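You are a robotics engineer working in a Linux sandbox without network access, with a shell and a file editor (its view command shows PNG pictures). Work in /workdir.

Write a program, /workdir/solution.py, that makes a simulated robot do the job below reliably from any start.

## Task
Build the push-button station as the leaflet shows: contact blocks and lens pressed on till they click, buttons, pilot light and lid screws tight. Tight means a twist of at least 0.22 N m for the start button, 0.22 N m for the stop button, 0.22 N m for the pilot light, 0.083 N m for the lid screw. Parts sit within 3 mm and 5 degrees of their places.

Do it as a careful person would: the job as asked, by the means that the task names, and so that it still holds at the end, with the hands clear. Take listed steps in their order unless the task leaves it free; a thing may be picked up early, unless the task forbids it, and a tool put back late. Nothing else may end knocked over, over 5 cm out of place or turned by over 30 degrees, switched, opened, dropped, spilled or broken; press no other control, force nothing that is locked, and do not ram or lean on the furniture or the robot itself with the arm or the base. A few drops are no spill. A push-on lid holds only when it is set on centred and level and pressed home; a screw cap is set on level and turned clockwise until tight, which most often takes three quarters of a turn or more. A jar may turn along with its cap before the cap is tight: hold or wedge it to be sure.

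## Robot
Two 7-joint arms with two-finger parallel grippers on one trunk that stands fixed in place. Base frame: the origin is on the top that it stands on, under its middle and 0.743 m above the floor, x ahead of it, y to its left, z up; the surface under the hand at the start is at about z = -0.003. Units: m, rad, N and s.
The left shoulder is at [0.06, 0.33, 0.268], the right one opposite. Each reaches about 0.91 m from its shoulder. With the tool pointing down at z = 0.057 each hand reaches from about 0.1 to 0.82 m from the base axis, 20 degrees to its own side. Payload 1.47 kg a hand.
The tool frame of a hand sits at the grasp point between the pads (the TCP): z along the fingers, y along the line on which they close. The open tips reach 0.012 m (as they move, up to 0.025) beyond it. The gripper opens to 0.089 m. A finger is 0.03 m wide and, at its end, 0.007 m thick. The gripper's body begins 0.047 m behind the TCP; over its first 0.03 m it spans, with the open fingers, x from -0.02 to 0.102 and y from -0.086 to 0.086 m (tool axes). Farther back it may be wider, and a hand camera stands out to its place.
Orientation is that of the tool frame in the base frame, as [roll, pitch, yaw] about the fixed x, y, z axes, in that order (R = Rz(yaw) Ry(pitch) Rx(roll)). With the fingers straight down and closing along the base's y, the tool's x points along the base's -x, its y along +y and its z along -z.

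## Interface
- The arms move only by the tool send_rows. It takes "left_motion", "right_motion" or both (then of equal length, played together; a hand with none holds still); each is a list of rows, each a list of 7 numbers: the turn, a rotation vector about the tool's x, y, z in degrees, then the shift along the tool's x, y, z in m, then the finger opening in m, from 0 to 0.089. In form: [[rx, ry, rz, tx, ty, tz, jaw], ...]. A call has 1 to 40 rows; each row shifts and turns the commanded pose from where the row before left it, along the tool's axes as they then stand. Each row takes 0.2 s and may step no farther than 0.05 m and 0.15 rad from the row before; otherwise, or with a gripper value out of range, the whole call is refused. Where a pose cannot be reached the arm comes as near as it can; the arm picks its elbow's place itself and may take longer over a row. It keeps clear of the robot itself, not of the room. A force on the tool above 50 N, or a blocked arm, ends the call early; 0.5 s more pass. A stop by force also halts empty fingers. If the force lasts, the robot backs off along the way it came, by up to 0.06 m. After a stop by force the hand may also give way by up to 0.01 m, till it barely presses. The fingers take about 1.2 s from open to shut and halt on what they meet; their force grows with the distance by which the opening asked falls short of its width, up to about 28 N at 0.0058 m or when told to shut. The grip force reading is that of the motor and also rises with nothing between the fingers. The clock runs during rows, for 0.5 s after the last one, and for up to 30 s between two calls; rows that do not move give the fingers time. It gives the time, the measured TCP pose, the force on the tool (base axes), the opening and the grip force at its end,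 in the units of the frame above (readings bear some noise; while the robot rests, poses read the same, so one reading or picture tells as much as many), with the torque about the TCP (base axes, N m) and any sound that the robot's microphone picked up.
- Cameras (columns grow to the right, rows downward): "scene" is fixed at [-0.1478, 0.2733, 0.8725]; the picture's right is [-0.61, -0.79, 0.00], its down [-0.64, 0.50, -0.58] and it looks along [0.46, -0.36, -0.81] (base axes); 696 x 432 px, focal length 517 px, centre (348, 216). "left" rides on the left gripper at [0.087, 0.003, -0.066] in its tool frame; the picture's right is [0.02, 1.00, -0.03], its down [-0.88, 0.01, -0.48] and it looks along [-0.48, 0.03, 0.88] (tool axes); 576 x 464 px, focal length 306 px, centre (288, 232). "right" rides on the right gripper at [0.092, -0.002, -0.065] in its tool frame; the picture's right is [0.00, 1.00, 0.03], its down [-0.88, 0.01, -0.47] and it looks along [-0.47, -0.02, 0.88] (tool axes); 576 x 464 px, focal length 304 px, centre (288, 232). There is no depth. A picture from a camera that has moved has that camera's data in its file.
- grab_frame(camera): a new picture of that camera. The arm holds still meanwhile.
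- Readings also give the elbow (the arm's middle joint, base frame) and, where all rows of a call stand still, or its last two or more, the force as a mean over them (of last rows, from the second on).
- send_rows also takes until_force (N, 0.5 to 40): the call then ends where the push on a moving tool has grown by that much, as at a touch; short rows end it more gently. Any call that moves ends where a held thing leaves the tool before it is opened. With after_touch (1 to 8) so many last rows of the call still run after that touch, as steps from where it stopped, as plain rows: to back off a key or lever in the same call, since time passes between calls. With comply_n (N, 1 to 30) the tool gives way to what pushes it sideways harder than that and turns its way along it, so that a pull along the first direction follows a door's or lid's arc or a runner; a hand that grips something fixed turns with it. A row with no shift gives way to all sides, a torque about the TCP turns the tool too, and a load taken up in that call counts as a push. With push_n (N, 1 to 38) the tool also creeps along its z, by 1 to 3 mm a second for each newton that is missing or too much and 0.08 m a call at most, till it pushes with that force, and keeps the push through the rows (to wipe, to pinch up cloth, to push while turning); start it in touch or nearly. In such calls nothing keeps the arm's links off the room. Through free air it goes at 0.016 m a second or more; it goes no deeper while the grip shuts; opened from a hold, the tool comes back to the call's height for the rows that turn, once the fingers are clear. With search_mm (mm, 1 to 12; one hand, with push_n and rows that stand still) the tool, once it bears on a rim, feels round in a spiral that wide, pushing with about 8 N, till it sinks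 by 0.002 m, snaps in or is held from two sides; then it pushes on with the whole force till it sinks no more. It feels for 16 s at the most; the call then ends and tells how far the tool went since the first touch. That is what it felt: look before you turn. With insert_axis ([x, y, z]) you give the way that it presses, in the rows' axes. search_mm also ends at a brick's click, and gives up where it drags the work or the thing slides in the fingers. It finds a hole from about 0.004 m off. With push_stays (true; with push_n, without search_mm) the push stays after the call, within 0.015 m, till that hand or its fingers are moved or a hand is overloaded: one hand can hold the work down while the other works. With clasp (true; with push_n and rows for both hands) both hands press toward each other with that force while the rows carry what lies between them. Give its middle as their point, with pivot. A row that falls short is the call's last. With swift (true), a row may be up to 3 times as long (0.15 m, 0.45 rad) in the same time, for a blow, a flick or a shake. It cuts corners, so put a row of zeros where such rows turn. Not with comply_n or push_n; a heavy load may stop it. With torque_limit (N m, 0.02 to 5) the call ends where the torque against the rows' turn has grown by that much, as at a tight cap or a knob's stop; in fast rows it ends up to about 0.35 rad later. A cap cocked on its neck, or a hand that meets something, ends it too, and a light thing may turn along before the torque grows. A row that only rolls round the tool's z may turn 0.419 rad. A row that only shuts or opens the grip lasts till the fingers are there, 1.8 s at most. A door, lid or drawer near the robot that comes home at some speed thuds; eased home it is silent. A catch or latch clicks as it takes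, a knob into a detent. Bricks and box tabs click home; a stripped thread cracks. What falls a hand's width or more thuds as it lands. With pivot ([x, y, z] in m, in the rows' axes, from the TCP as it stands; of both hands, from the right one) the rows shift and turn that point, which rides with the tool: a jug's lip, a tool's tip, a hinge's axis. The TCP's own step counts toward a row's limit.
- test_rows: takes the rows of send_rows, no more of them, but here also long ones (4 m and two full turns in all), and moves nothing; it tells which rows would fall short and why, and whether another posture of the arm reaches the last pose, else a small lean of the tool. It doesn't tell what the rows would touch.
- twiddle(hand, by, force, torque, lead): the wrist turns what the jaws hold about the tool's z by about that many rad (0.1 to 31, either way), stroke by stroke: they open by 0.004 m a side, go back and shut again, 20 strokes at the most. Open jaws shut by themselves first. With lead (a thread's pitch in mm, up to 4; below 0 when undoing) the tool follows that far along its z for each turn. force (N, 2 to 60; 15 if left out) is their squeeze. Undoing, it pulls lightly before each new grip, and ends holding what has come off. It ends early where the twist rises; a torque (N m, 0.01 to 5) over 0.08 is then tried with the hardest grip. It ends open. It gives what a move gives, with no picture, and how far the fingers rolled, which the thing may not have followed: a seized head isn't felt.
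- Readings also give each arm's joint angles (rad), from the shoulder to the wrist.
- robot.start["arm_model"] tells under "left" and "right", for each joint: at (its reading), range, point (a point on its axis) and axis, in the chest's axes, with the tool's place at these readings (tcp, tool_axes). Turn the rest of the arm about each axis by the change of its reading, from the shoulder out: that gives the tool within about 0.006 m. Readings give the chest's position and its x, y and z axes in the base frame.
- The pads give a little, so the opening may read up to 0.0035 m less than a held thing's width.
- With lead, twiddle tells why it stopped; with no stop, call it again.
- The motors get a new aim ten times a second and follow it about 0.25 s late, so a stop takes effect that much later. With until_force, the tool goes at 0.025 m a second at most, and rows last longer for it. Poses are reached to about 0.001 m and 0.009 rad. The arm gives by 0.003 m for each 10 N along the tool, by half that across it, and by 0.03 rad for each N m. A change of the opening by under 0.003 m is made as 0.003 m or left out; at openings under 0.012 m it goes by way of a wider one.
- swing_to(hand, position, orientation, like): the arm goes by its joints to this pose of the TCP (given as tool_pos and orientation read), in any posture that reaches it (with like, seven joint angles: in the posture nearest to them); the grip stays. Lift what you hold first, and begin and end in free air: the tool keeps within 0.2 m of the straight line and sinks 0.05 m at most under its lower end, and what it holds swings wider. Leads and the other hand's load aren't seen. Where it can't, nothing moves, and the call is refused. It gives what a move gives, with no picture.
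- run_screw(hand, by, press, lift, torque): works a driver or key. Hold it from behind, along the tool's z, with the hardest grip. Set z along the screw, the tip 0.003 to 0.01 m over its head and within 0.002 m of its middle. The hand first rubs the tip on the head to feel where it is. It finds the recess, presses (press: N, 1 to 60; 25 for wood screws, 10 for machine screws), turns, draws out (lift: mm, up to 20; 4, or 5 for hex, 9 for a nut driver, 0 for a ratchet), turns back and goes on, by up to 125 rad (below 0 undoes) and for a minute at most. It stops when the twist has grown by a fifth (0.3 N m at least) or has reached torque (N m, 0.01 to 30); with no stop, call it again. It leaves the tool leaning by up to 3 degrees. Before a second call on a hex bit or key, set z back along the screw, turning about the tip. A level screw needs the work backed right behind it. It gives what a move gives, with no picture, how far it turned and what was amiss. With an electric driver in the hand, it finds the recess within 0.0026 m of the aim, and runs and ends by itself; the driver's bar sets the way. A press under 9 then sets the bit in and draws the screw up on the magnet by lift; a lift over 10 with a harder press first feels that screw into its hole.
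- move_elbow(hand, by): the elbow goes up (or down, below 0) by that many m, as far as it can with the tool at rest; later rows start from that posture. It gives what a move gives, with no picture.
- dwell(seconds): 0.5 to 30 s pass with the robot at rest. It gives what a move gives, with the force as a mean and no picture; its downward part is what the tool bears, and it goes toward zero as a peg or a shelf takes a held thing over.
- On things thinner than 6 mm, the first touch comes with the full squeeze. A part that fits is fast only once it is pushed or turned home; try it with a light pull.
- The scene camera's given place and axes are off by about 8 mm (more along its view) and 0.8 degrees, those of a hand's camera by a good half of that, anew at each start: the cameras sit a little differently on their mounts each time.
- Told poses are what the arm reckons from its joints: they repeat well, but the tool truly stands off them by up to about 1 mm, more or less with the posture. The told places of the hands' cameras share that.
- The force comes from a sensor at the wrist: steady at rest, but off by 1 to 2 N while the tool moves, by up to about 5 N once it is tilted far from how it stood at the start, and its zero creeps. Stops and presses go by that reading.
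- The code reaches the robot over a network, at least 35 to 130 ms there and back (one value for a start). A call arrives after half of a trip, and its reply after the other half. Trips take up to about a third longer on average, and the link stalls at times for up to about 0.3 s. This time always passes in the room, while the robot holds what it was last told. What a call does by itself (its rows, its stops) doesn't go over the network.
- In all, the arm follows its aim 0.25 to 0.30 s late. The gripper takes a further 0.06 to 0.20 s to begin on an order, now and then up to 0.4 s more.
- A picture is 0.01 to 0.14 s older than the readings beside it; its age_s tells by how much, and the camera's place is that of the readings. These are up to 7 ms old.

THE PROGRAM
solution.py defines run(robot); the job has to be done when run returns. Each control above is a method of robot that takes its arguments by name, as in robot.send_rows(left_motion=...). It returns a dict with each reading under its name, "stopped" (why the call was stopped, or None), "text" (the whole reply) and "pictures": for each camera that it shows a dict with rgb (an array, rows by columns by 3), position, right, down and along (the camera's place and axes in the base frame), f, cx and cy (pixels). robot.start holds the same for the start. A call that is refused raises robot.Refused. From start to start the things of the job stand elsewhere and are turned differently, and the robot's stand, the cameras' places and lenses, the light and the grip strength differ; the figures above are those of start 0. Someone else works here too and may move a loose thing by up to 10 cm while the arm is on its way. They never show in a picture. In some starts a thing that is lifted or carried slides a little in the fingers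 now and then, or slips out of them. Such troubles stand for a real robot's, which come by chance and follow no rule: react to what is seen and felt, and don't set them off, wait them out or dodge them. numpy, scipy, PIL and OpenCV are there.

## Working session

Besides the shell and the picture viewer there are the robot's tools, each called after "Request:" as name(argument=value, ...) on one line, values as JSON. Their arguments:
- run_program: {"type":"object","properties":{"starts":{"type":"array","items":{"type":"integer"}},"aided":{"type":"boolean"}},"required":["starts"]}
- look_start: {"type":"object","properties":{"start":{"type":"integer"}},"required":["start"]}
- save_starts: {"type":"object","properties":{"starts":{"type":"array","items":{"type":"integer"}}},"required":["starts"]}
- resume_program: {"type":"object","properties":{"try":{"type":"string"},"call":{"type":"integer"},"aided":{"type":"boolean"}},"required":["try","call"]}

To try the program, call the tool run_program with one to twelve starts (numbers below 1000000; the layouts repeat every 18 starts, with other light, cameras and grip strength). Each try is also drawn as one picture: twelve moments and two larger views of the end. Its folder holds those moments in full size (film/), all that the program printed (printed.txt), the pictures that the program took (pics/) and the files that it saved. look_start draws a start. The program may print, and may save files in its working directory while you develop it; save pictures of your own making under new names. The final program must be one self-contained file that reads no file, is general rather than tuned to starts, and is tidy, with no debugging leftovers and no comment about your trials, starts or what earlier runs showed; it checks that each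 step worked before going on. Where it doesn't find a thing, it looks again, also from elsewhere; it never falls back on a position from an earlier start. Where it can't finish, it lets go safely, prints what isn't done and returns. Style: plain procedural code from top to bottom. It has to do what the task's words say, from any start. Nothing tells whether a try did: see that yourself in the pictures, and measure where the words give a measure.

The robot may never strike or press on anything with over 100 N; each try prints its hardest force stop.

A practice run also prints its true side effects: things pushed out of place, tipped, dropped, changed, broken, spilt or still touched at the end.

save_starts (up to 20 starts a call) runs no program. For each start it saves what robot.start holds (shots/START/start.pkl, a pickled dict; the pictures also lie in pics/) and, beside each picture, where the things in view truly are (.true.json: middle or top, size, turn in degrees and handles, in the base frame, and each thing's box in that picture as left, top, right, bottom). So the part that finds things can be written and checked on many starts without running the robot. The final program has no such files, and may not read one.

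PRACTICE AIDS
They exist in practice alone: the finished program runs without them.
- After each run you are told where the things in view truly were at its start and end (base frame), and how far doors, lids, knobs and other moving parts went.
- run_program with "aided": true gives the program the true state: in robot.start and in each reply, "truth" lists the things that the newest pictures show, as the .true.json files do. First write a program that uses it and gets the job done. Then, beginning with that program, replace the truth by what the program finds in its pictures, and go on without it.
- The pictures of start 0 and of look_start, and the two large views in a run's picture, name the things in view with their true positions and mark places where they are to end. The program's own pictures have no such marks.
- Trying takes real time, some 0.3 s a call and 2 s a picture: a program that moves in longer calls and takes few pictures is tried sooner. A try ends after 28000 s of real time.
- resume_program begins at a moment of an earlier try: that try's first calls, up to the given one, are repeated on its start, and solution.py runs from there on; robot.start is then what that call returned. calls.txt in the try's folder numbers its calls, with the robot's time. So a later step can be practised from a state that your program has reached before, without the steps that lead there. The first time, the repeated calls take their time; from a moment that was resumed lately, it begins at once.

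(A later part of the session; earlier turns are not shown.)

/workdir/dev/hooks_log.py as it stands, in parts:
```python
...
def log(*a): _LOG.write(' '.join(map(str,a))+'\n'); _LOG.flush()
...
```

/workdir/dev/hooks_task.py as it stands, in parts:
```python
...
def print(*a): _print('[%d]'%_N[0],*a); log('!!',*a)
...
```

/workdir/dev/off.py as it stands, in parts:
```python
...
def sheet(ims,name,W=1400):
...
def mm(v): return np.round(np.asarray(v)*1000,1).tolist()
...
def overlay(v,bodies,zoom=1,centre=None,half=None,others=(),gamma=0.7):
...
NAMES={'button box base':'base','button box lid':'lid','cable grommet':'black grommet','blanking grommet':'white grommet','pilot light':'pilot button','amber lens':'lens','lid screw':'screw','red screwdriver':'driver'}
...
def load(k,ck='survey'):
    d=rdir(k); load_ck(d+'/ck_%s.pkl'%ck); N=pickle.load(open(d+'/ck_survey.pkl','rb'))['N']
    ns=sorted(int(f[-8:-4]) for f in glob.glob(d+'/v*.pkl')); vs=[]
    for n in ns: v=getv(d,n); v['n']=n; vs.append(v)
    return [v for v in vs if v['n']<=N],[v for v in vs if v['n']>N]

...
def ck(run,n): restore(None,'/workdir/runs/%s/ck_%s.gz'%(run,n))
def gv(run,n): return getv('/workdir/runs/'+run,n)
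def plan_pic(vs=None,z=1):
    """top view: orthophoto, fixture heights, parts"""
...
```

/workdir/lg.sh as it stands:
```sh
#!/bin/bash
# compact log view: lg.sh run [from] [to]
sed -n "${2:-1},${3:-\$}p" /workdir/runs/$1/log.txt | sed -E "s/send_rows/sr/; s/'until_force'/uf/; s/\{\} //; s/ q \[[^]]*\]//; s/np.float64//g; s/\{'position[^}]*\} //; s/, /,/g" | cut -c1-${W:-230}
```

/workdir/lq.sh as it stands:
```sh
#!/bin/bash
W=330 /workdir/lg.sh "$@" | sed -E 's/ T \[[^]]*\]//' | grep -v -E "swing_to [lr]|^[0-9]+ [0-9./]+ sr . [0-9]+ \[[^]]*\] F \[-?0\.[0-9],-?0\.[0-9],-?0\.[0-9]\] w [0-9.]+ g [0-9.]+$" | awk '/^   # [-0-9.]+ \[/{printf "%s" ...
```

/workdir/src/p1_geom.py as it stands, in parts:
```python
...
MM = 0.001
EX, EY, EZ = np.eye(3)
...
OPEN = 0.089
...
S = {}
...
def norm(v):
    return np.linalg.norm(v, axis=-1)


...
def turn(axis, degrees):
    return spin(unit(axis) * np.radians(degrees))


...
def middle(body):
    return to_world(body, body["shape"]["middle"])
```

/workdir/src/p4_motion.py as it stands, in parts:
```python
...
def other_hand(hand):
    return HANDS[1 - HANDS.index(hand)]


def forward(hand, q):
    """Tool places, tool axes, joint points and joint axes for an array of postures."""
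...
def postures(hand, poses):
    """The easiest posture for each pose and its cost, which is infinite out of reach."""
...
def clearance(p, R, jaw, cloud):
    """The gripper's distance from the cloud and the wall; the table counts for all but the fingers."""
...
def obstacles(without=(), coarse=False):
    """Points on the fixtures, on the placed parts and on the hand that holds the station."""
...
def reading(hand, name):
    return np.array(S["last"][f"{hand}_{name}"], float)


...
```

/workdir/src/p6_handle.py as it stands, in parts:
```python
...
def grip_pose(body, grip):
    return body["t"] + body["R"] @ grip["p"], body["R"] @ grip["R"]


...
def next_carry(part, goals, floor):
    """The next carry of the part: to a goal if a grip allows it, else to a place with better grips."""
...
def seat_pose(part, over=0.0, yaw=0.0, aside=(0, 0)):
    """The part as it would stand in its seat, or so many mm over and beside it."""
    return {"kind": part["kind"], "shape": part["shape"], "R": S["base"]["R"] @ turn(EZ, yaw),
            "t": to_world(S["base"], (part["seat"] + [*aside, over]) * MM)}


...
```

```bash
cd /workdir; cat > sb.sh <<'E'
#!/bin/bash
# sb.sh RUN [before] : context of each setback
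for n in $(grep -n '^!!' /workdir/runs/$1/log.txt | cut -d: -f1 | sed -n "${3:-1,\$}p"); do echo "--- $1 line $n"; W=${W:-210} /workdir/lg.sh $1 $((n-${2:-8})) $n | sed -E 's/ T \[[^]]*\]//; s/ [0-9.]+\/[0-9]+ / /'; done
E
chmod +x sb.sh; ./sb.sh 039_start0 14; tail -3 runs/039_start13/log.txt; cat dev/t24.out
```

```text
--- 039_start0 line 218
   # refit base [0.4,0.2,0.3] 0.1 0.44
135 sr r 3 [269.7,-19.6,93.2] F [-0.1,0.3,-1.3] w 0.0568 g 27.7
136 sr r 1 {uf: 7.0} [269.9,-19.4,85.8] F [-0.2,0.4,-1.1] w 0.0568 g 27.4
137 sr r 36 {uf: 4.0} [270.0,-19.2,52.4] F [-0.2,0.5,-0.2] w 0.0568 g 27.8 stopped in row 36 (right hand): TOUCH
   # over lid [-0.6,-0.7,-0.1] 
138 sr r 1 [271.0,-19.9,52.5] F [0.2,0.3,-0.5] w 0.0628 g 0.1
139 sr r 3 [270.6,-20.1,112.5] F [0.0,0.3,-0.2] w 0.0628 g 0.1
140 sr r 2 [277.2,-19.3,150.1] F [0.0,0.0,-0.3] w 0.0628 g 0.1
141 snap right 373
142 swing_to r 0 [275.7,-15.1,149.9] F [-0.1,0.3,-0.3] w 0.0633 g 0.2
143 snap right 374
144 swing_to r 0 [267.6,-25.2,150.5] F [-0.1,0.6,-0.2] w 0.0633 g 0.0
145 snap right 377
   # UNCONVINCING base 0.02
!! Setback: the base is not where it was
--- 039_start0 line 252
160 sr r 1 [514.1,-372.3,86.9] F [-0.2,0.4,-0.5] w 0.0592 g 0.1
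161 snap right 414
   # refit green plate [0.1,1.1,-0.1] 0.2 0.76
162 sr r 1 [513.8,-371.1,65.7] F [0.0,0.6,-0.3] w 0.0592 g 0.0
163 sr r 4 {uf: 7.0} [513.7,-371.4,25.5] F [0.1,0.8,-0.2] w 0.0588 g 0.0
164 sr r 11 {uf: 4.0} [514.6,-371.0,18.3] F [-0.3,0.3,0.2] w 0.0592 g 0.3 stopped in row 11 (right hand): TOUCH
165 sr r 1 [513.5,-371.6,20.9] F [0.2,0.3,-0.2] w 0.0592 g 0.0
166 sr r 1 [513.7,-371.4,20.9] F [0.1,0.2,-0.1] w 0.0467 g 27.7
167 sr r 3 [513.1,-372.0,71.0] F [-0.1,0.5,-0.6] w 0.0467 g 27.5
168 sr r 1 [512.3,-371.7,86.6] F [-0.4,0.1,-0.5] w 0.0467 g 27.9
169 swing_to r 0 [268.7,30.2,117.6] F [-0.2,0.2,-0.7] w 0.0467 g 27.3
170 snap right 429
   # inhand green plate [-0.0,0.2,-0.0] [0.0,1.9,-0.0] 0.45
   # UNCONVINCING base 0.0
!! Setback: the base is not where it was
--- 039_start0 line 294
   # plancpu 1.9
   # take green plate 7.63 right [514.6,-371.8,-1.0] grip [0.0,-7.0,23.7] w 46.8 lean 0 0 to 0
193 swing_to r 0 [514.7,-371.8,87.4] F [-0.2,0.4,-0.5] w 0.0564 g 0.1
194 sr r 1 [514.8,-371.6,87.4] F [-0.1,0.5,-0.5] w 0.0592 g 0.1
195 snap right 483
   # refit green plate [-0.3,0.3,-0.1] -0.2 0.78
196 sr r 1 [514.5,-371.1,66.2] F [0.0,0.7,0.1] w 0.0592 g 0.0
197 sr r 5 {uf: 7.0} [514.3,-371.3,25.4] F [0.0,0.2,-0.3] w 0.0592 g 0.0
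198 sr r 11 {uf: 4.0} [514.5,-370.7,18.2] F [-0.2,0.4,0.2] w 0.0592 g 0.6 stopped in row 10 (right hand): TOUCH
199 sr r 1 [514.0,-371.7,20.1] F [0.1,0.4,-0.3] w 0.0592 g 0.1
200 sr r 1 [514.1,-372.2,20.5] F [-0.1,0.5,-0.5] w 0.0467 g 27.5
201 sr r 3 [513.8,-371.9,70.9] F [0.0,0.4,-0.7] w 0.0467 g 27.6
202 sr r 1 [514.0,-372.2,87.1] F [0.1,0.4,-0.7] w 0.0467 g 27.6
203 swing_to LOST stopped (right hand): the held thing left the tool; the commanded pose is now the measured one None [([118.9,665.0,348.2],0.0884),([263.8,32.6,119.3],0.02)]
!! Setback: the green plate slipped out of the fingers
--- 039_start0 line 319
210 snap right 503
   # refit red plate [0.4,0.6,-0.2] 0.3 0.74
211 sr r 1 [382.2,-470.9,65.6] F [0.0,0.7,-0.6] w 0.0528 g 0.0
212 sr r 5 {uf: 7.0} [382.2,-471.2,24.9] F [-0.4,0.8,-0.3] w 0.0528 g 0.0
213 sr r 9 {uf: 4.0} [382.2,-471.1,19.5] F [-0.1,0.6,0.4] w 0.0528 g 0.2 stopped in row 9 (right hand): TOUCH
214 sr r 1 [381.7,-471.0,20.8] F [-0.3,0.4,-0.5] w 0.0528 g 0.1
215 sr r 1 [381.7,-471.0,20.8] F [-0.2,0.6,-0.2] w 0.0467 g 27.3
216 sr r 3 [381.9,-471.0,71.1] F [0.1,0.8,-0.5] w 0.0467 g 27.4
217 sr r 4 [380.9,-470.4,186.8] F [0.0,0.6,-0.8] w 0.0467 g 27.6
218 swing_to r 0 [267.2,-18.9,187.1] F [0.4,0.6,-0.4] w 0.0467 g 27.5
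219 sr r 2 [267.9,-18.9,118.7] F [0.2,0.6,-0.3] w 0.0467 g 27.9
220 snap right 521
   # inhand red plate [0.2,-0.3,0.2] [-0.0,1.1,0.0] 0.4
   # UNCONVINCING base 0.0
!! Setback: the base is not where it was
                                                                              ~^^^^^^^^
TypeError: 'NoneType' object is not subscriptable
cat: dev/t24.out: No such file or directory
```

```bash
cd /workdir && ./sb.sh 039_start1 7; tail -22 runs/039_start13/log.txt | grep -v '\^' | cut -c1-150
```

```text
--- 039_start1 line 109
== place_station  cpu 78
CHECKPOINT 74
== install black grommet cpu 78
   # plancpu 4.6
   # take black grommet 6.79 right [169.4,-3.9,5.1] grip [0.0,4.0,36.8] w 14.9 lean 0 0 to 0
75 swing_to l 0 [119.3,665.4,348.8] F [-0.2,-0.2,0.6] w 0.0888 g 0.1
76 swing_to r 0 [324.1,-241.8,212.1] F [0.6,-5.7,4.7] w 0.0888 g 1.7 stops so far: 1,the hardest at 66 N stopped (right hand): the force on the tool passed its limit at 66 N (the 
!! Setback: the right arm did not get through
--- 039_start1 line 190
   # over black grommet [-0.0,0.4,0.1] seen
   # sits black grommet True 1 0.62
   # TRUE [('button box b',[315.0,87.0,25.0],-82.0,0),('cable gromme',[290.0,190.0,11.0],98.0,0)]
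CHECKPOINT 124
== install white grommet cpu 92
   # plancpu 1.5
   # take white grommet inf
!! Setback: there is no grip for the white grommet
--- 039_start1 line 203
126 swing_to l 0 [118.8,664.8,347.6] F [0.1,-0.7,0.7] w 0.0208 g 0.1 stops so far: 1,the hardest at 66 N
127 sr r 2 [118.7,-665.0,384.5] F [0.2,-0.3,0.1] w 0.0883 g 0.0 stops so far: 1,the hardest at 66 N
128 swing_to REFUSED it found no way there; nothing moved
129 swing_to r 0 [519.3,-310.9,388.0] F [0.0,-0.3,0.1] w 0.0883 g 0.1 stops so far: 1,the hardest at 66 N
130 swing_to REFUSED it found no way there; nothing moved
131 swing_to r 0 [433.8,27.3,386.8] F [-0.3,-0.1,-0.1] w 0.0883 g 0.1 stops so far: 1,the hardest at 66 N
132 swing_to REFUSED it found no way there; nothing moved
!! Setback: the right arm did not get through
--- 039_start1 line 213
133 sr r 1 [433.7,27.3,386.7] F [-0.1,0.1,-0.2] w 0.0883 g 0.2 stops so far: 1,the hardest at 66 N
   # plancpu 3.4
   # take white grommet 14.68 right [108.0,250.8,3.7] grip [0.0,-10.3,30.2] w 14.9 lean 24 24 to [404.0,64.0,-5.7]
134 swing_to REFUSED it found no way there; nothing moved
135 swing_to r 0 [293.4,163.2,384.5] F [-0.3,0.4,-0.2] w 0.0883 g 0.1 stops so far: 1,the hardest at 66 N
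136 swing_to REFUSED it found no way there; nothing moved
137 swing_to REFUSED it found no way there; nothing moved
!! Setback: the right arm did not get through
    r=f(*a,**k)
  File "solution.py", line 2168, in g
    r=f(*a,**k)
  File "solution.py", line 2071, in attempt
    action(*arguments)
  File "solution.py", line 1773, in install
    look_for(part)
  File "solution.py", line 1345, in look_for
    pick_out(part, sweep(offset), open_ground())
  File "solution.py", line 1329, in pick_out
    fit = inspect(kind, middle(sighting))
  File "solution.py", line 2169, in g
    if after: after(r,st,time.process_time()-t,*a,**k)
  File "solution.py", line 2183, in <lambda>
    _wrap('inspect',after=lambda r,st,t,k,pl,*a:note('inspect',k,mm(pl),round(r['mark'],2),*([mm(middle(r)),r['R'][2].round(2).tolist()] if 't' in r e
TypeError: 'NoneType' object is not subscriptable
```

```bash
cd /workdir && ./sb.sh 039_start14 9;  ./sb.sh 039_start13 26
```

```text
--- 039_start14 line 221
134 sr r 5 [496.8,-408.4,84.5] F [-0.9,-1.0,-0.4] w 0.0883 g 0.2
135 sr r 1 [497.2,-407.8,84.2] F [-0.6,-1.3,-0.1] w 0.0605 g 0.1
136 snap right 372
   # refit green plate [0.1,0.5,-0.1] 0.1 0.6
137 sr r 1 [498.2,-407.3,64.1] F [-0.7,-0.2,-0.5] w 0.0605 g 0.1
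138 sr r 4 {uf: 7.0} [497.4,-407.6,23.4] F [-0.8,-0.8,-0.1] w 0.0605 g 0.1
139 sr r 11 {uf: 4.0} [497.5,-408.2,15.9] F [-1.1,-0.2,0.5] w 0.0605 g 0.0 stopped in row 11 (right hand): TOUCH
140 sr r 1 [497.3,-408.2,19.0] F [-0.7,-0.7,-0.2] w 0.0605 g 0.0
141 sr r 1 [497.1,-407.7,19.3] F [-1.4,-0.9,1.9] w 0.0 g 20.9
!! Setback: the fingers missed the green plate
--- 039_start14 line 345
222 swing_to l 0 [253.9,-96.3,314.4] F [0.4,0.1,-0.4] w 0.0656 g 0.1
223 swing_to REFUSED it found no way there; nothing moved
224 swing_to l 0 [177.1,-131.5,315.2] F [0.5,0.2,0.1] w 0.0656 g 0.1
225 swing_to REFUSED it found no way there; nothing moved
226 sr l 2 [177.8,-130.9,384.0] F [0.6,0.1,-0.1] w 0.0656 g 0.1
227 swing_to REFUSED it found no way there; nothing moved
228 swing_to l 0 [136.0,-144.0,384.1] F [0.5,0.2,0.1] w 0.0656 g 0.1
229 swing_to REFUSED it found no way there; nothing moved
230 swing_to REFUSED it found no way there; nothing moved
!! Setback: the left arm did not get through
--- 039_start14 line 362
234 swing_to l 0 [125.4,-151.3,349.3] F [0.4,0.0,0.2] w 0.0656 g 0.0
235 swing_to REFUSED it found no way there; nothing moved
236 swing_to REFUSED it found no way there; nothing moved
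237 swing_to REFUSED it found no way there; nothing moved
238 swing_to REFUSED it found no way there; nothing moved
239 sr l 2 [125.3,-151.6,369.4] F [0.5,0.4,-0.2] w 0.0656 g 0.0 left hand out of reach,approached as far as the arm can: row 2 (row 2: the arm would meet the other arm; short by 0.0
240 swing_to REFUSED it found no way there; nothing moved
241 swing_to REFUSED it found no way there; nothing moved
242 swing_to REFUSED it found no way there; nothing moved
!! Setback: the left arm did not get through
--- 039_start14 line 583
403 sr r 14 [297.7,-151.4,83.0] F [-1.0,-1.3,-0.5] w 0.039 g 0.1
404 sr r 1 [298.0,-151.4,83.8] F [-0.6,-1.2,0.3] w 0.0317 g 27.9
405 sr r 1 [298.1,-151.3,83.8] F [-2.2,-2.7,4.8] w 0.0317 g 28.5
406 sr r 26 {'torque_limit': 0.08} [298.9,-150.9,83.4] F [-1.5,-2.0,0.0] w 0.0317 g 28.3 stopped in row 7 (right hand): the torque grew by the amount asked; the commanded pose is 
407 sr r 1 [298.3,-150.0,83.6] F [-0.5,-2.2,-0.8] w 0.0317 g 27.7
408 sr r 1 [298.3,-150.0,83.6] F [-1.2,-1.9,-1.0] w 0.039 g 0.2
409 sr r 3 [297.5,-151.0,143.8] F [-0.4,-1.4,-0.5] w 0.039 g 0.0
410 snap right 877
   # UNCONVINCING box 0.09
!! Setback: the box is not where it was
--- 039_start13 line 225
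140 sr l 3 [236.9,-79.8,71.5] F [-0.1,-0.5,-0.4] w 0.0139 g 28.1
141 sr l 1 {uf: 7.0} [237.0,-81.1,62.5] F [-0.1,-0.4,-0.2] w 0.0139 g 28.0
142 sr l 23 {uf: 4.0} [236.6,-81.5,43.7] F [-0.2,-0.2,-0.3] w 0.0139 g 27.8 stopped in row 22 (left hand): TOUCH
   # over white grommet [1.3,1.0,1.0] 
143 sr l 1 [236.8,-81.5,43.8] F [-0.1,-0.2,-0.2] w 0.02 g 0.0
144 sr l 3 [236.4,-81.6,104.4] F [0.1,-0.4,-0.3] w 0.02 g 0.1
145 snap left 379
   # refit base [-0.9,-0.8,0.1] -0.4 0.4
   # over white grommet [0.6,2.7,0.0] seen
   # sits white grommet False 1 0.54
146 sr l 3 [236.5,-81.7,182.1] F [0.1,-0.5,0.1] w 0.02 g 0.1
147 swing_to l 0 [241.2,-69.4,182.7] F [0.1,-0.5,-0.2] w 0.02 g 0.0
148 sr l 3 [240.4,-69.6,81.1] F [0.3,-0.6,0.0] w 0.02 g 0.0
149 snap left 382
   # refit base [-0.0,-0.4,0.1] -0.0 0.36
   # over white grommet [1.8,-2.2,0.1] seen
   # sits white grommet False 1 0.16
150 sr l 2 [270.0,-66.0,134.0] F [0.0,-0.4,-0.2] w 0.02 g 0.0
151 snap left 384
152 swing_to l 0 [234.0,-102.8,133.7] F [0.1,-0.2,0.1] w 0.02 g 0.1
153 snap left 387
154 swing_to l 0 [252.0,-107.5,133.5] F [0.0,-0.3,-0.1] w 0.02 g 0.0
155 snap left 389
   # refit base [0.3,-0.1,-0.1] -0.0 0.33
   # over white grommet [1.3,-2.4,0.4] seen
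   # sits white grommet False 3 0.19
!! Setback: the white grommet does not sit in its place
```

```bash
cd /workdir && grep -n "^76 " runs/039_start1/log.txt | cut -c150-600; grep -n "^239 " runs/039_start14/log.txt | cut -c150-900;  W=150 ./lq.sh 039_start8 125 330 | sed -E 's/ [0-9.]+\/[0-9]+ / /' | grep -v snap | awk 'NR<62'
```

```text
, -0.4, 0.1, 2.4, -0.0, 1.4, 0.0] stops so far: 1, the hardest at 66 N stopped (right hand): the force on the tool passed its limit at 66 N (the readings are from after the stop); the commanded pose is now the measured one
] left hand out of reach, approached as far as the arm can: row 2 (row 2: the arm would meet the other arm; short by 0.015 m and 0.0 rad)

88 sr r 22 {uf: 4.0} [252.6,237.4,57.1] F [0.4,0.0,0.4] w 0.0152 g 28.3 stopped in row 8 (right hand): TOUCH
   # over black grommet [-1.0,-0.3,15.1] 
   # over black grommet [-1.0,-0.3,15.1] 
90 sr r 1 {uf: 7.0} [254.0,236.0,59.9] F [0.2,0.4,0.4] w 0.0152 g 28.2
91 sr r 22 {uf: 4.0} [254.0,236.5,57.4] F [-0.1,-0.4,0.7] w 0.0152 g 28.3 stopped in row 6 (right hand): TOUCH
   # over black grommet [-0.3,1.1,15.4] 
   # over black grommet [-0.3,1.1,15.4] 
93 sr r 1 {uf: 7.0} [252.2,236.6,60.2] F [0.1,-0.1,-0.1] w 0.0152 g 28.1
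94 sr r 22 {uf: 4.0} [252.1,237.1,57.8] F [0.2,0.0,0.4] w 0.0152 g 28.0 stopped in row 4 (right hand): TOUCH
   # over black grommet [-0.4,-0.4,15.8] 
   # over black grommet [-0.4,-0.4,15.8] 
   # inhand black grommet [0.1,0.3,0.1] [0.0,0.3,0.0] 0.36
   # refit base [-0.7,-0.2,-0.4] -0.1 0.47
101 sr r 2 {uf: 7.0} [254.0,235.6,59.9] F [0.1,0.0,-0.1] w 0.0152 g 27.8
102 sr r 22 {uf: 4.0} [253.6,235.6,57.0] F [0.2,0.2,0.8] w 0.0152 g 28.1 stopped in row 5 (right hand): TOUCH
   # over black grommet [0.5,1.4,15.3] 
   # over black grommet [0.5,1.4,15.3] 
104 sr r 1 {uf: 7.0} [252.5,238.2,60.1] F [0.1,-0.1,-0.1] w 0.0152 g 28.1
105 sr r 23 {uf: 4.0} [252.6,238.8,59.4] F [0.0,0.1,0.5] w 0.0152 g 28.3 stopped in row 5 (right hand): TOUCH
   # over black grommet [-1.9,-0.2,17.6] 
   # over black grommet [-1.9,-0.2,17.6] 
107 sr r 1 {uf: 7.0} [251.2,235.1,60.3] F [0.1,0.0,0.0] w 0.0152 g 28.7
108 sr r 23 {uf: 4.0} [251.0,235.0,58.1] F [0.1,0.0,-0.1] w 0.0152 g 27.6 stopped in row 6 (right hand): TOUCH
   # over black grommet [1.5,-0.9,16.3] 
   # over black grommet [1.5,-0.9,16.3] 
   # inhand black grommet [-0.0,-0.0,-0.0] [0.0,0.1,0.0] 0.37
   # refit base [-0.2,-0.8,-0.2] 0.2 0.49
115 sr r 2 {uf: 7.0} [254.4,235.7,59.8] F [-0.1,-0.2,-0.2] w 0.0152 g 27.8
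116 sr r 23 {uf: 4.0} [254.3,236.0,58.2] F [0.0,0.1,0.1] w 0.0152 g 27.8 stopped in row 5 (right hand): TOUCH
   # over black grommet [-0.8,2.0,16.6] 
   # over black grommet [-0.8,2.0,16.6] 
118 sr r 1 {uf: 7.0} [250.8,236.4,60.3] F [0.1,-0.4,0.1] w 0.0152 g 27.8
119 sr r 23 {uf: 4.0} [250.5,237.3,56.9] F [0.3,0.3,0.5] w 0.0152 g 27.9 stopped in row 8 (right hand): TOUCH
   # over black grommet [-1.0,-1.5,15.4] 
   # over black grommet [-1.0,-1.5,15.4] 
!! Setback: the black grommet did not go in
CHECKPOINT 120
== install black grommet cpu 71
   # inhand black grommet [-0.4,-0.4,-0.4] [0.0,-0.2,-0.0] 0.41
126 sr r 4 {uf: 7.0} [406.0,222.3,35.9] F [0.0,0.2,0.2] w 0.0152 g 27.9
127 sr r 7 {uf: 4.0} [406.4,222.7,33.5] F [0.1,-0.2,0.6] w 0.0152 g 28.4 stopped in row 7 (right hand): TOUCH
   # refit black grommet [-0.5,-0.4,0.0] -0.2 0.59
   # plancpu 4.0
   # take black grommet 5.28 right [402.4,219.6,6.0] grip [0.0,-4.0,37.0] w 15.1 lean 0 0 to 180
   # refit black grommet [0.2,0.3,-0.0] 0.2 0.53
135 sr r 5 {uf: 7.0} [399.6,217.5,36.9] F [0.1,-0.1,0.3] w 0.0281 g 0.1
136 sr r 4 {uf: 4.0} [399.2,217.3,33.1] F [0.1,0.0,0.4] w 0.0281 g 0.1
   # inhand black grommet [-3.6,-0.0,8.2] [-0.0,-3.3,0.0] 0.4
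   # refit base [0.5,0.2,0.2] 0.1 0.45
144 sr r 2 {uf: 7.0} [251.4,235.9,67.8] F [0.1,0.1,0.1] w 0.0152 g 28.3
145 sr r 23 {uf: 4.0} [251.3,236.2,61.2] F [0.2,0.2,1.1] w 0.0152 g 28.3 stopped in row 10 (right hand): TOUCH
   # over black grommet [-0.6,0.3,12.1] 
   # over black grommet [-0.6,0.3,12.1] 
147 sr r 1 {uf: 7.0} [251.8,236.2,67.4] F [0.2,0.0,0.1] w 0.0152 g 28.0
148 sr r 22 {uf: 4.0} [251.9,236.2,62.2] F [0.2,0.0,0.2] w 0.0152 g 28.0 stopped in row 7 (right hand): TOUCH
   # over black grommet [-0.7,0.9,13.0] 
   # over black grommet [-0.7,0.9,13.0] 
150 sr r 1 {uf: 7.0} [250.3,236.0,67.2] F [0.1,0.2,0.2] w 0.0152 g 28.2
151 sr r 22 {uf: 4.0} [249.8,236.2,61.6] F [0.2,0.4,0.8] w 0.0152 g 27.7 stopped in row 10 (right hand): TOUCH
   # over black grommet [-0.4,-1.1,12.5] 
```

```bash
cd /workdir && export OMP_NUM_THREADS=1 OPENBLAS_NUM_THREADS=1; cat >> dev/off.py <<'E'
def snaps(run): return sorted(int(f[-8:-4]) for f in glob.glob('/workdir/runs/%s/v*.pkl'%run))
def cks(run): return sorted(int(f.split('ck_')[1][:-3]) for f in glob.glob('/workdir/runs/%s/ck_*.gz'%run))
def ck_at(run,n): ck(run,max(k for k in cks(run) if k<=n))
def track(run,name,a=0,b=99999):
    last=None
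    for n in snaps(run):
        f='/workdir/runs/%s/t%04d.pkl'%(run,n)
        if a<=n<=b and os.path.exists(f):
            c=[(mm(t['centre']),t['yaw'],t['tilt']) for t in pickle.load(open(f,'rb')) if name in t['name']]
            if c and c!=last: print(n,name,*c); last=c
def part_of(kind,i=0): return [p for p in S['parts'] if p['kind']==kind][i]
E
cat > dev/t32.py <<'E'
exec(open('/workdir/dev/off.py').read())
track('039_start14','green legend',0,200); track('039_start13','blanking',0,160); track('039_start8','cable grom',0,180); track('039_start1','driver'); track('039_start1','stand')
ck_at('039_start1',74); vs=[gv('039_start1',n) for n in snaps('039_start1') if n<50]
cv2.imwrite('v/a.png',plan_pic(vs,1.6)[...,::-1])
E
python dev/t32.py; W=130 ./lq.sh 039_start13 150 200 | sed -E 's/ [0-9.]+\/[0-9]+ / /' | uniq | tail -32
```

```text
3 green legend ([497.0, -408.0, -4.0], 85.0, 0)
146 green legend ([474.0, -482.0, -4.0], 81.0, 0)
170 green legend ([542.0, -392.0, 37.0], 89.0, 0)
175 green legend ([542.0, -393.0, -4.0], 89.0, 0)
188 green legend ([269.0, -49.0, 98.0], -81.0, 0)
194 green legend ([270.0, -49.0, 56.0], -81.0, 0)
3 blanking ([477.0, 338.0, 1.0], 114.0, 0)
125 blanking ([249.0, -79.0, 61.0], 90.0, 0)
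139 blanking ([253.0, -80.0, 68.0], 90.0, 18)
145 blanking ([249.0, -81.0, 18.0], 89.0, 39)
3 cable grom ([402.0, 221.0, 6.0], 126.0, 0)
85 cable grom ([248.0, 238.0, 71.0], 80.0, 0)
99 cable grom ([247.0, 238.0, 71.0], 80.0, 1)
113 cable grom ([248.0, 239.0, 72.0], 80.0, 0)
125 cable grom ([401.0, 221.0, 47.0], 126.0, 1)
130 cable grom ([402.0, 221.0, 6.0], 126.0, 0)
142 cable grom ([247.0, 236.0, 65.0], -100.0, 1)
175 cable grom ([405.0, 223.0, 50.0], 126.0, 3)

111 snap right 319
   # refit base [-0.1,0.2,-0.1] 0.0 0.36
   # over black grommet [-0.0,0.7,0.0] seen
   # sits black grommet True 1 0.51
   # TRUE [('button box b',[260.0,21.0,20.0],-90.0,0),('cable gromme',[251.0,123.0,7.0],90.0,0)]
CHECKPOINT 111
== install white grommet cpu 79
   # plancpu 2.3
   # take white grommet 4.74 left [478.0,338.7,0.9] grip [0.0,4.0,36.4] w 14.4 lean 0 0 to 0
116 snap left 329
   # refit white grommet [-0.7,0.3,0.0] -0.1 0.54
118 sr l 5 {uf: 7.0} [481.2,341.0,32.4] F [0.2,-0.6,-0.1] w 0.0261 g 0.0
119 sr l 4 {uf: 4.0} [480.7,341.0,28.6] F [0.1,-0.5,0.1] w 0.0261 g 0.1
125 snap left 342
   # inhand white grommet [-4.8,-0.2,5.1] [0.0,-18.0,-0.0] 0.34
   # refit base [0.4,-0.4,-0.1] -0.1 0.37
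127 sr l 1 {uf: 7.0} [248.7,-80.9,60.5] F [0.0,-0.3,-0.2] w 0.0139 g 27.6
128 sr l 22 {uf: 4.0} [248.9,-80.9,49.3] F [0.0,-0.5,0.3] w 0.0139 g 27.9 stopped in row 14 (left hand): TOUCH
   # over white grommet [0.3,-0.1,7.9] 
130 sr l 1 {uf: 7.0} [249.6,-79.6,60.2] F [0.2,-0.4,-0.4] w 0.0139 g 27.8
131 sr l 22 {uf: 4.0} [249.3,-80.6,49.5] F [-0.1,-0.7,0.3] w 0.0139 g 27.6 stopped in row 14 (left hand): TOUCH
   # over white grommet [-0.4,0.5,8.1] 
133 sr l 1 {uf: 7.0} [247.9,-81.0,61.0] F [0.1,-0.5,-0.4] w 0.0139 g 27.6
134 sr l 23 {uf: 4.0} [248.0,-80.9,49.7] F [0.0,-0.4,-0.2] w 0.0139 g 27.8 stopped in row 15 (left hand): TOUCH
   # over white grommet [0.0,-1.1,8.2] 
139 snap left 367
   # inhand white grommet [0.7,0.2,4.7] [-0.0,-17.3,0.0] 0.46
   # refit base [0.0,0.5,0.1] -0.1 0.37
141 sr l 1 {uf: 7.0} [237.0,-81.1,62.5] F [-0.1,-0.4,-0.2] w 0.0139 g 28.0
```

View /workdir/v/a.png

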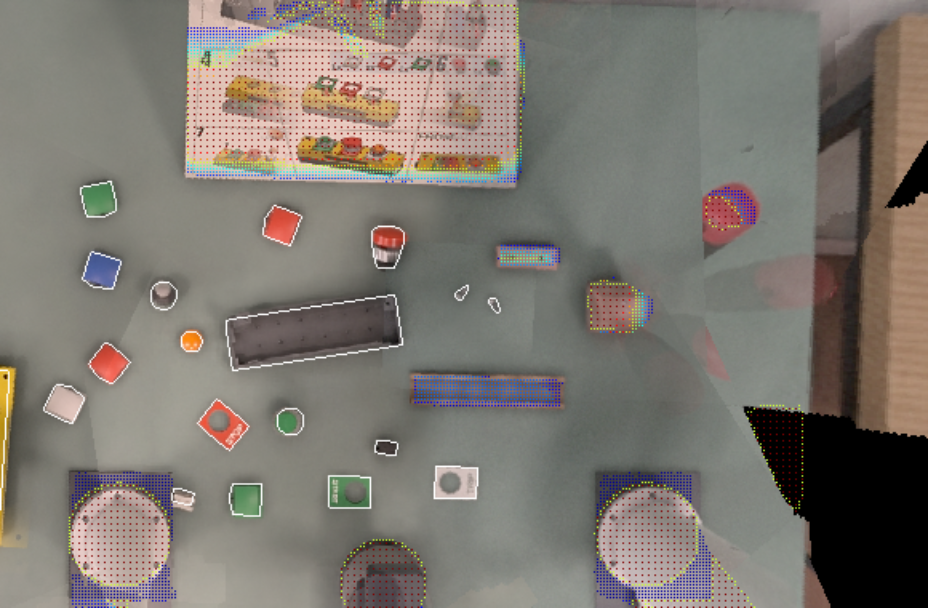

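```bash
cd /workdir && export OMP_NUM_THREADS=1 OPENBLAS_NUM_THREADS=1; cat >> dev/off.py <<'E'
def true_body(run,n,kind,near=None):
    T=pickle.load(open('/workdir/runs/%s/t%04d.pkl'%(run,n),'rb'))
    T=[t for t in T if NAMES.get(t['name'],t['name'].replace('contact ','').replace('legend ',''))==kind]
    t=min(T,key=lambda t:0 if near is None else norm(t['centre']-near))
    b={'kind':kind,'shape':S['shapes'][kind],'R':turn(EZ,t['yaw']),'t':np.zeros(3)}; b['t']=t['centre']-middle(b); return b
E
cat > dev/t32.py <<'E'
exec(open('/workdir/dev/off.py').read())
ck_at('039_start1',74); F=S['fixtures']; m=norm(F[:,:2]-[0.345,-0.285])<0.05; print(F[m,2].max(), mm(F[m][F[m,2]>0.15].mean(0)),mm(np.ptp(F[m][F[m,2]>0.15],axis=0)))
ims=[]
for run,n,k in (('039_start13',125,'white grommet'),('039_start8',85,'black grommet'),('039_start8',142,'black grommet')):
    ck_at(run,n); v=gv(run,n); b=true_body(run,n,k)
    ims+=[overlay(v,[],3,middle(b),77,gamma=0.55)]
    ims+=[overlay(v,[b],3,middle(b),77,gamma=0.55)]
sheet(ims[::2]+ims[1::2],'a')
E
python dev/t32.py; grep -E "^(7[2-6]) " runs/039_start1/log.txt | cut -c1-220
```

```text
0.24855946324359673 [357.1, -274.5, 208.3] [32.0, 32.0, 90.0]
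72 snap left 255
73 179.7/257 swing_to l 0 {'position': [0.115, 0.171, 0.168]} [115.1, 172.1, 168.0] F [-0.5, -0.1, 0.9] T [-0.01, -0.08, -0.01] w 0.0888 g 0.2 q [1.2, -0.9, 0.0, 2.9, -0.0, 1.4, -0.1]
74 snap left 258
75 190.9/271 swing_to l 0 {'position': [0.119, 0.665, 0.348]} [119.3, 665.4, 348.8] F [-0.2, -0.2, 0.6] T [0.02, -0.03, 0.01] w 0.0888 g 0.1 q [-1.3, -0.5, -0.0, 2.1, -0.0, 1.5, 0.0]
76 193.6/273 swing_to r 0 {'position': [0.17, 0.0, 0.184]} [324.1, -241.8, 212.1] F [0.6, -5.7, 4.7] T [-0.08, -0.07, -0.2] w 0.0888 g 1.7 q [0.2, -0.4, 0.1, 2.4, -0.0, 1.4, 0.0] stops so far: 1, the hardest at 66 N stop
```

View /workdir/v/a.png

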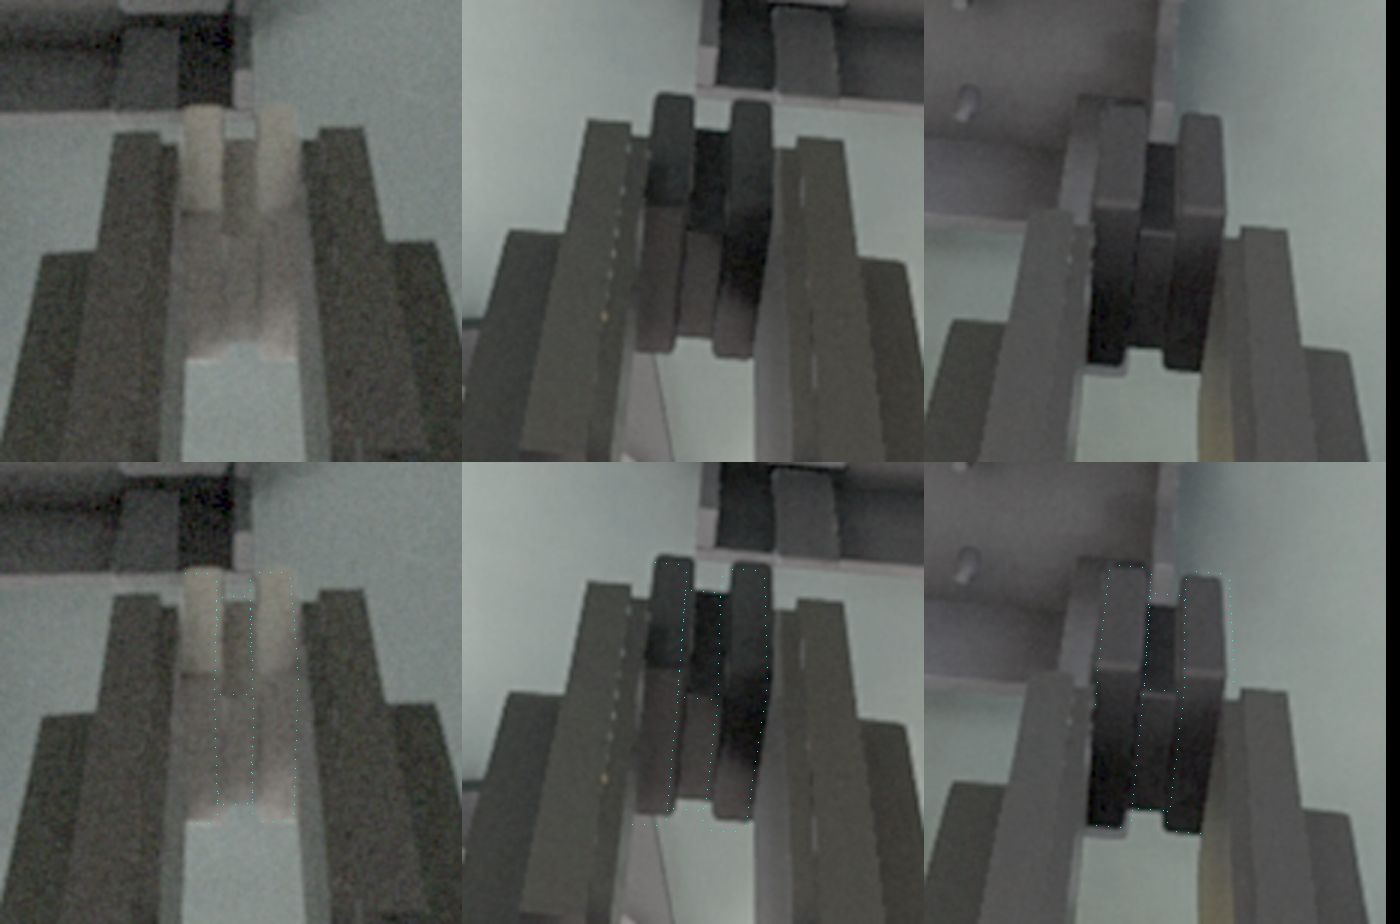

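```bash
cd /workdir && for k in 0 1 8 13 14; do echo "-- $k"; grep -E "# over|# sits|# inhand" runs/039_start$k/log.txt | uniq | sed -E 's/   # //; s/, /,/g' | awk '/^over/&&!/seen/{printf "%s ",$NF; next}/^inhand/{printf "\n%s ",$0;next}/seen/{printf " SEEN %s",$(NF-1);next}{printf " %s %s",$(NF-2),$NF}'; echo; done | cut -c1-220
export OMP_NUM_THREADS=1 OPENBLAS_NUM_THREADS=1; cat > dev/t32.py <<'E'
exec(open('/workdir/dev/off.py').read())
ck_at('039_start1',74); h='right'; q0=reading(h,'joint angles'); print(q0.round(2))
p=part_of('black grommet'); pl=next_carry(p,[{**seat_pose(p,0,y),'yaw':y} for y in (0,180)],(EZ,11*MM*S['scale'])); P,R=grip_pose(p,pl[2]); P[2]=0.184
q1=postures(h,[(P,R)])[0][0]; cloud=obstacles(coarse=True); print(q1.round(2))
path=q0+np.outer(np.linspace(0,1,12),q1-q0); pp,RR=forward(h,path)[:2]
for q,a,b in zip(path,pp,RR): print(q.round(1),mm(a),round(clearance(a,b,OPEN,cloud),3))
E
python dev/t32.py
```

```text
-- 0

inhand base [0.3,-0.1,0.5] [0.2,-0.1,0.0] 0.29 
inhand black grommet [-0.1,0.0,-0.1] [-0.0,0.1,0.0] 0.46 [-0.6,0.5,14.6] [-0.7,0.3,-1.5]  SEEN [0.4,0.8,0.1] True 0.65
inhand white grommet [0.0,0.4,0.0] [-0.0,0.2,0.0] 0.43 [0.0,0.2,15.1] [-1.2,1.0,15.8] [0.2,-1.6,-0.9]  SEEN [0.3,-0.4,-0.1] True 0.59
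inhand lid [0.1,-0.0,0.2] [-0.0,-0.1,-0.1] 0.34 [-0.6,-0.7,-0.1] 
inhand green plate [-0.0,0.2,-0.0] [0.0,1.9,-0.0] 0.45 
inhand green plate [0.1,-0.1,0.1] [0.0,-0.0,-0.0] 0.49 
inhand red plate [0.2,-0.3,0.2] [-0.0,1.1,0.0] 0.4 
-- 1

inhand black grommet [0.6,-0.2,0.6] [0.0,0.4,-0.1] 0.51 [-0.0,0.4,16.7] [0.2,0.3,16.8] [-0.0,-0.8,16.5] 
inhand black grommet [0.1,0.2,0.1] [0.1,0.5,-0.0] 0.43 [0.7,1.4,16.6] [-0.9,-0.4,16.4] [1.1,-0.4,18.0] 
inhand black grommet [-0.3,-0.1,-0.3] [0.0,0.6,-0.0] 0.47 [-0.1,1.8,0.9]  SEEN [-0.0,0.4,0.1] True 0.62
-- 8

inhand base [0.1,0.1,0.2] [-0.0,-0.1,-0.1] 0.27 
inhand black grommet [0.1,0.3,0.1] [0.0,0.2,0.0] 0.37 [-1.0,-0.3,15.1] [-0.3,1.1,15.4] [-0.4,-0.4,15.8] 
inhand black grommet [0.1,0.3,0.1] [0.0,0.3,0.0] 0.36 [0.5,1.4,15.3] [-1.9,-0.2,17.6] [1.5,-0.9,16.3] 
inhand black grommet [-0.0,-0.0,-0.0] [0.0,0.1,0.0] 0.37 [-0.8,2.0,16.6] [-1.0,-1.5,15.4] 
inhand black grommet [-0.4,-0.4,-0.4] [0.0,-0.2,-0.0] 0.41 
inhand black grommet [-3.6,-0.0,8.2] [-0.0,-3.3,0.0] 0.4 [-0.6,0.3,12.1] [-0.7,0.9,13.0] [-0.4,-1.1,12.5] 
inhand black grommet [3.1,0.1,-2.5] [-0.0,0.7,0.0] 0.48 
inhand white grommet [-0.7,-0.5,-0.6] [-0.0,0.3,-0.0] 0.34 [0.4,0.7,16.1] [-0.7,0.2,15.7] [0.7,-0.9,16.5] 
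inhand white grommet [0.0,0.3,0.0] [-0.0,0.2,0.1] 0.38 [0.9,1.0,16.5] [-1.7,-0.4,18.0] [2.0,-0.6,16.7] 
inhand white grommet [0.1,0.3,0.1] [-0.0,0.1,0.1] 0.44 [0.2,1.9,15.7] [-1.6,-1.0,17.5] 
-- 13

inhand base [-0.0,-0.0,-0.0] [-0.1,-0.0,0.2] 0.35 
inhand black grommet [-0.0,0.1,-0.0] [-0.0,0.3,0.0] 0.42 [-0.1,-0.1,-0.6]  SEEN [-0.0,0.7,0.0] True 0.51
inhand white grommet [-4.8,-0.2,5.1] [0.0,-18.0,-0.0] 0.34 [0.3,-0.1,7.9] [-0.4,0.5,8.1] [0.0,-1.1,8.2] 
inhand white grommet [0.7,0.2,4.7] [-0.0,-17.3,0.0] 0.46 [1.3,1.0,1.0]  SEEN [0.6,2.7,0.0] False 0.54 SEEN [1.8,-2.2,0.1] False 0.16 SEEN [1.3,-2.4,0.4] False 0.19
-- 14

inhand black grommet [0.1,0.0,0.1] [-0.0,0.2,-0.0] 0.33 [0.5,-0.0,14.6] [-0.8,0.6,-1.4]  SEEN [-0.2,-0.4,0.1] True 0.48
inhand white grommet [0.3,-0.4,0.3] [-0.0,0.3,-0.0] 0.32 [0.4,-0.1,-0.0]  SEEN [0.2,-0.5,-0.2] True 0.55
inhand lid [0.1,-0.0,0.1] [-0.0,-0.0,0.1] 0.35 [0.5,-0.2,8.5] [-0.1,0.5,8.7] [0.6,-0.4,8.6] 
inhand lid [-0.0,-0.4,8.7] [-0.0,0.1,-0.0] 0.4 [1.4,1.4,0.5]  SEEN [0.9,0.5,0.2] True 0.7
inhand green plate [0.2,-0.2,0.3] [0.0,0.3,0.1] 0.56 
inhand green plate [-0.0,0.1,-0.0] [-0.0,1.2,0.0] 0.39 [-0.3,-0.2,0.1]  SEEN [-0.1,0.1,-1.1] True 0.47
inhand red plate [-0.4,-0.1,-0.5] [0.0,2.0,0.0] 0.38 [-0.4,0.4,1.1]  SEEN [-1.0,0.5,-0.7] True 0.46
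inhand white plate [-3.0,-0.2,3.1] [0.1,-0.3,-0.2] 0.69 
inhand white plate [0.4,0.1,0.5] [0.0,1.6,-0.0] 0.44 [1.0,0.2,1.3]  SEEN [-0.3,-0.4,0.6] True 0.42
inhand start button [-0.3,-0.1,2.9] [0.0,-1.6,-0.0] 0.48 
inhand start button [-0.2,0.1,-0.2] [0.0,-0.7,-0.0] 0.44 [0.6,0.2,3.9]  SEEN [-1.1,-0.4,-0.2] True 0.59
inhand pilot button [0.1,-0.1,0.1] [-0.0,-0.8,0.0] 0.29 
inhand pilot button [-2.1,-0.1,1.4] [-0.0,2.0,0.0] 0.45 [0.2,0.4,10.3] [-0.4,-0.0,10.1] [0.5,-1.2,3.8] 
[-1.35 -0.46 -0.04  2.14 -0.02  1.47  0.02]
[ 1.25 -0.36 -0.    2.53  0.    0.97 -0.17]
[-1.3 -0.5 -0.   2.1 -0.   1.5  0. ] [119.6, -665.2, 348.6] 0.036
[-1.1 -0.5 -0.   2.2 -0.   1.4 -0. ] [199.8, -645.1, 333.6] 0.036
[-0.9 -0.4 -0.   2.2 -0.   1.4 -0. ] [273.2, -605.5, 318.5] 0.036
[-0.6 -0.4 -0.   2.2 -0.   1.3 -0. ] [335.0, -548.4, 303.3] 0.036
[-0.4 -0.4 -0.   2.3 -0.   1.3 -0.1] [381.0, -477.5, 288.1] 0.036
[-0.2 -0.4 -0.   2.3 -0.   1.2 -0.1] [408.3, -397.1, 272.9] 0.036
[ 0.1 -0.4 -0.   2.4 -0.   1.2 -0.1] [414.9, -312.2, 257.8] 0.033
[ 0.3 -0.4 -0.   2.4 -0.   1.2 -0.1] [400.4, -228.4, 242.7] 0.035
[ 0.5 -0.4 -0.   2.4 -0.   1.1 -0.1] [365.8, -150.8, 227.8] 0.036
[ 0.8 -0.4 -0.   2.5 -0.   1.1 -0.1] [313.4, -84.3, 213.0] 0.036
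[ 1.  -0.4 -0.   2.5 -0.   1.  -0.2] [246.7, -33.1, 198.4] 0.036
[ 1.3 -0.4 -0.   2.5  0.   1.  -0.2] [170.0, 0.0, 184.0] 0.03
```

```bash
cd /workdir && cat dev/t23.out | cut -c1-200; cat dev/t24.out; ps aux | grep -E "t2[34]" | head -3;  W=150 ./lg.sh 039_start14 325 338 | sed -E 's/ T \[[^]]*\]//'
```

```text
0 [('pilot button', (0.53), 3, [158.7, -406.1, 16.6], 0, [([159.0, -406.0, 13.0], 0)])]
1 [('white grommet', (0.46), 2, [21.2, 724.1, 1.7], 0, [([109.0, 250.0, 5.0], 0)])]
2 [('white plate', (0.78), 3, [295.2, -389.5, 1.6], 0, [([296.0, -389.0, 1.0], 0)])]
3 []
4 []
5 []
6 [('white plate', (0.76), 3, [64.9, -234.1, -2.7], 0, [([65.0, -234.0, -2.0], 0)])]
7 [('stop button', (0.47), 3, [486.2, -347.6, 12.1], 80, [([487.0, -348.0, 12.0], 80)])]
8 [('white grommet', (0.32), 3, [470.4, -53.1, 6.2], 0, [([470.0, -52.0, 6.0], 0)]), ('black grommet', (0.34), 3, [401.6, 219.3, 7.8], 41, [([402.0, 221.0, 6.0], 0)])]
9 []
10 [('green plate', (0.39), 3, [357.4, -395.4, -7.9], 0, [([359.0, -395.0, -8.0], 0)])]
11 []
12 [('red plate', (0.64), 3, [171.2, -290.3, -3.7], 0, [([170.0, -290.0, -3.0], 0)]), ('green plate', (0.61), 3, [220.3, -392.7, 2.4], 18, [([219.0, -392.0, 5.0], 18)])]
13 [('lens', (0.64), 3, [351.6, -43.0, 0.1], 0, [([351.0, -43.0, -1.0], 0)]), ('green plate', (0.38), 3, [357.5, -38.4, -5.7], 0, [([357.0, -39.0, -6.0], 0)])]
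14 []
15 [('screw', (0.37), 1, [463.9, -81.6, -0.5], 80, []), ('white plate', (0.64), 3, [274.9, -344.5, -2.2], 0, [([275.0, -345.0, -2.0], 0)]), ('red plate', (0.67), 3, [220.5, -95.5, -2.1], 0, [([221.0, 
16 []
17 [('red plate', (0.7), 3, [206.4, -24.4, -2.1], 0, [([206.0, -24.0, -1.0], 0)]), ('green plate', (0.33), 3, [235.9, -50.9, -1.9], 0, [([244.0, -54.0, 1.0], 5)])]
agent     4732  0.0  0.1   5260  4168 ?        S    10:28   0:00 sh -c sleep 400; nice python dev/t23.py "range(18)" > dev/t23.out 2>&1; nice python -u dev/t24.py "range(18)" > dev/t24.out 2>&1
   # plancpu 1.2
   # take white plate 7.92 left [85.4,-152.9,-2.8] grip [0.0,-0.9,27.7] w 36.7 lean 12 12 to [139.7,-46.4,-4.5]
213 410.0/487 sr r 2 [278.1,-102.9,185.6] F [-0.4,-0.5,0.1] w 0.055 g 0.1
214 413.2/489 swing_to r 0 [119.3,-665.3,348.1] F [-0.9,-1.1,-0.1] w 0.055 g 0.0
215 swing_to REFUSED it found no way there; nothing moved
216 415.9/491 swing_to l 0 [474.6,301.3,305.8] F [0.3,-0.1,-0.6] w 0.0656 g 0.1
217 swing_to REFUSED it found no way there; nothing moved
218 418.2/492 swing_to l 0 [378.6,11.0,277.8] F [0.1,-0.1,0.0] w 0.0656 g 0.0
219 swing_to REFUSED it found no way there; nothing moved
220 420.1/493 sr l 2 [377.8,9.8,313.8] F [0.4,0.0,0.0] w 0.0656 g 0.0
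221 swing_to REFUSED it found no way there; nothing moved
222 422.2/495 swing_to l 0 [253.9,-96.3,314.4] F [0.4,0.1,-0.4] w 0.0656 g 0.1
223 swing_to REFUSED it found no way there; nothing moved
224 424.1/496 swing_to l 0 [177.1,-131.5,315.2] F [0.5,0.2,0.1] w 0.0656 g 0.1
```

```bash
cd /workdir && pkill -f t24.py; export OMP_NUM_THREADS=1 OPENBLAS_NUM_THREADS=1; cat > dev/t32.py <<'E'
exec(open('/workdir/dev/off.py').read())
import re
def skel(h,q):
    p,R,pts,_=forward(h,np.array(q)[None]); return [pts[0][0]*[1,1,0],pts[0][1],pts[0][3],pts[0][5],p[0]-0.17*R[0][:,2],p[0]]
def seg(k): return [k[i]+np.linspace(0,1,20)[:,None]*(k[i+1]-k[i]) for i in range(len(k)-1)]
for run,h,ns in (('039_start14','left',range(215,243)),('039_start1','right',range(128,138))):
    ck_at(run,ns[-1]-1); o=other_hand(h); B=seg(skel(o,reading(o,'joint angles')))
    print(mm(forward(o,reading(o,'joint angles')[None])[2][0]))
    L=open('/workdir/runs/%s/calls.txt'%run).read().split('\n')
    print([l for l in L if l.startswith(str(ns[1]))][0][:600])
E
python dev/t32.py
```

```text
[[60.2, -329.9, 268.0], [60.2, -329.9, 268.0], [31.2, -201.5, 529.8], [39.8, -247.6, 553.4], [105.2, -590.1, 594.4], [105.2, -590.1, 594.4], [119.9, -664.8, 497.5]]
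216 418.2 s swing_to
[[60.1, 330.0, 268.0], [60.1, 330.0, 268.0], [31.8, 202.0, 530.1], [40.1, 248.2, 553.5], [104.0, 591.1, 594.5], [104.0, 591.1, 594.5], [118.2, 665.5, 497.3]]
129 278.3 s swing_to
```

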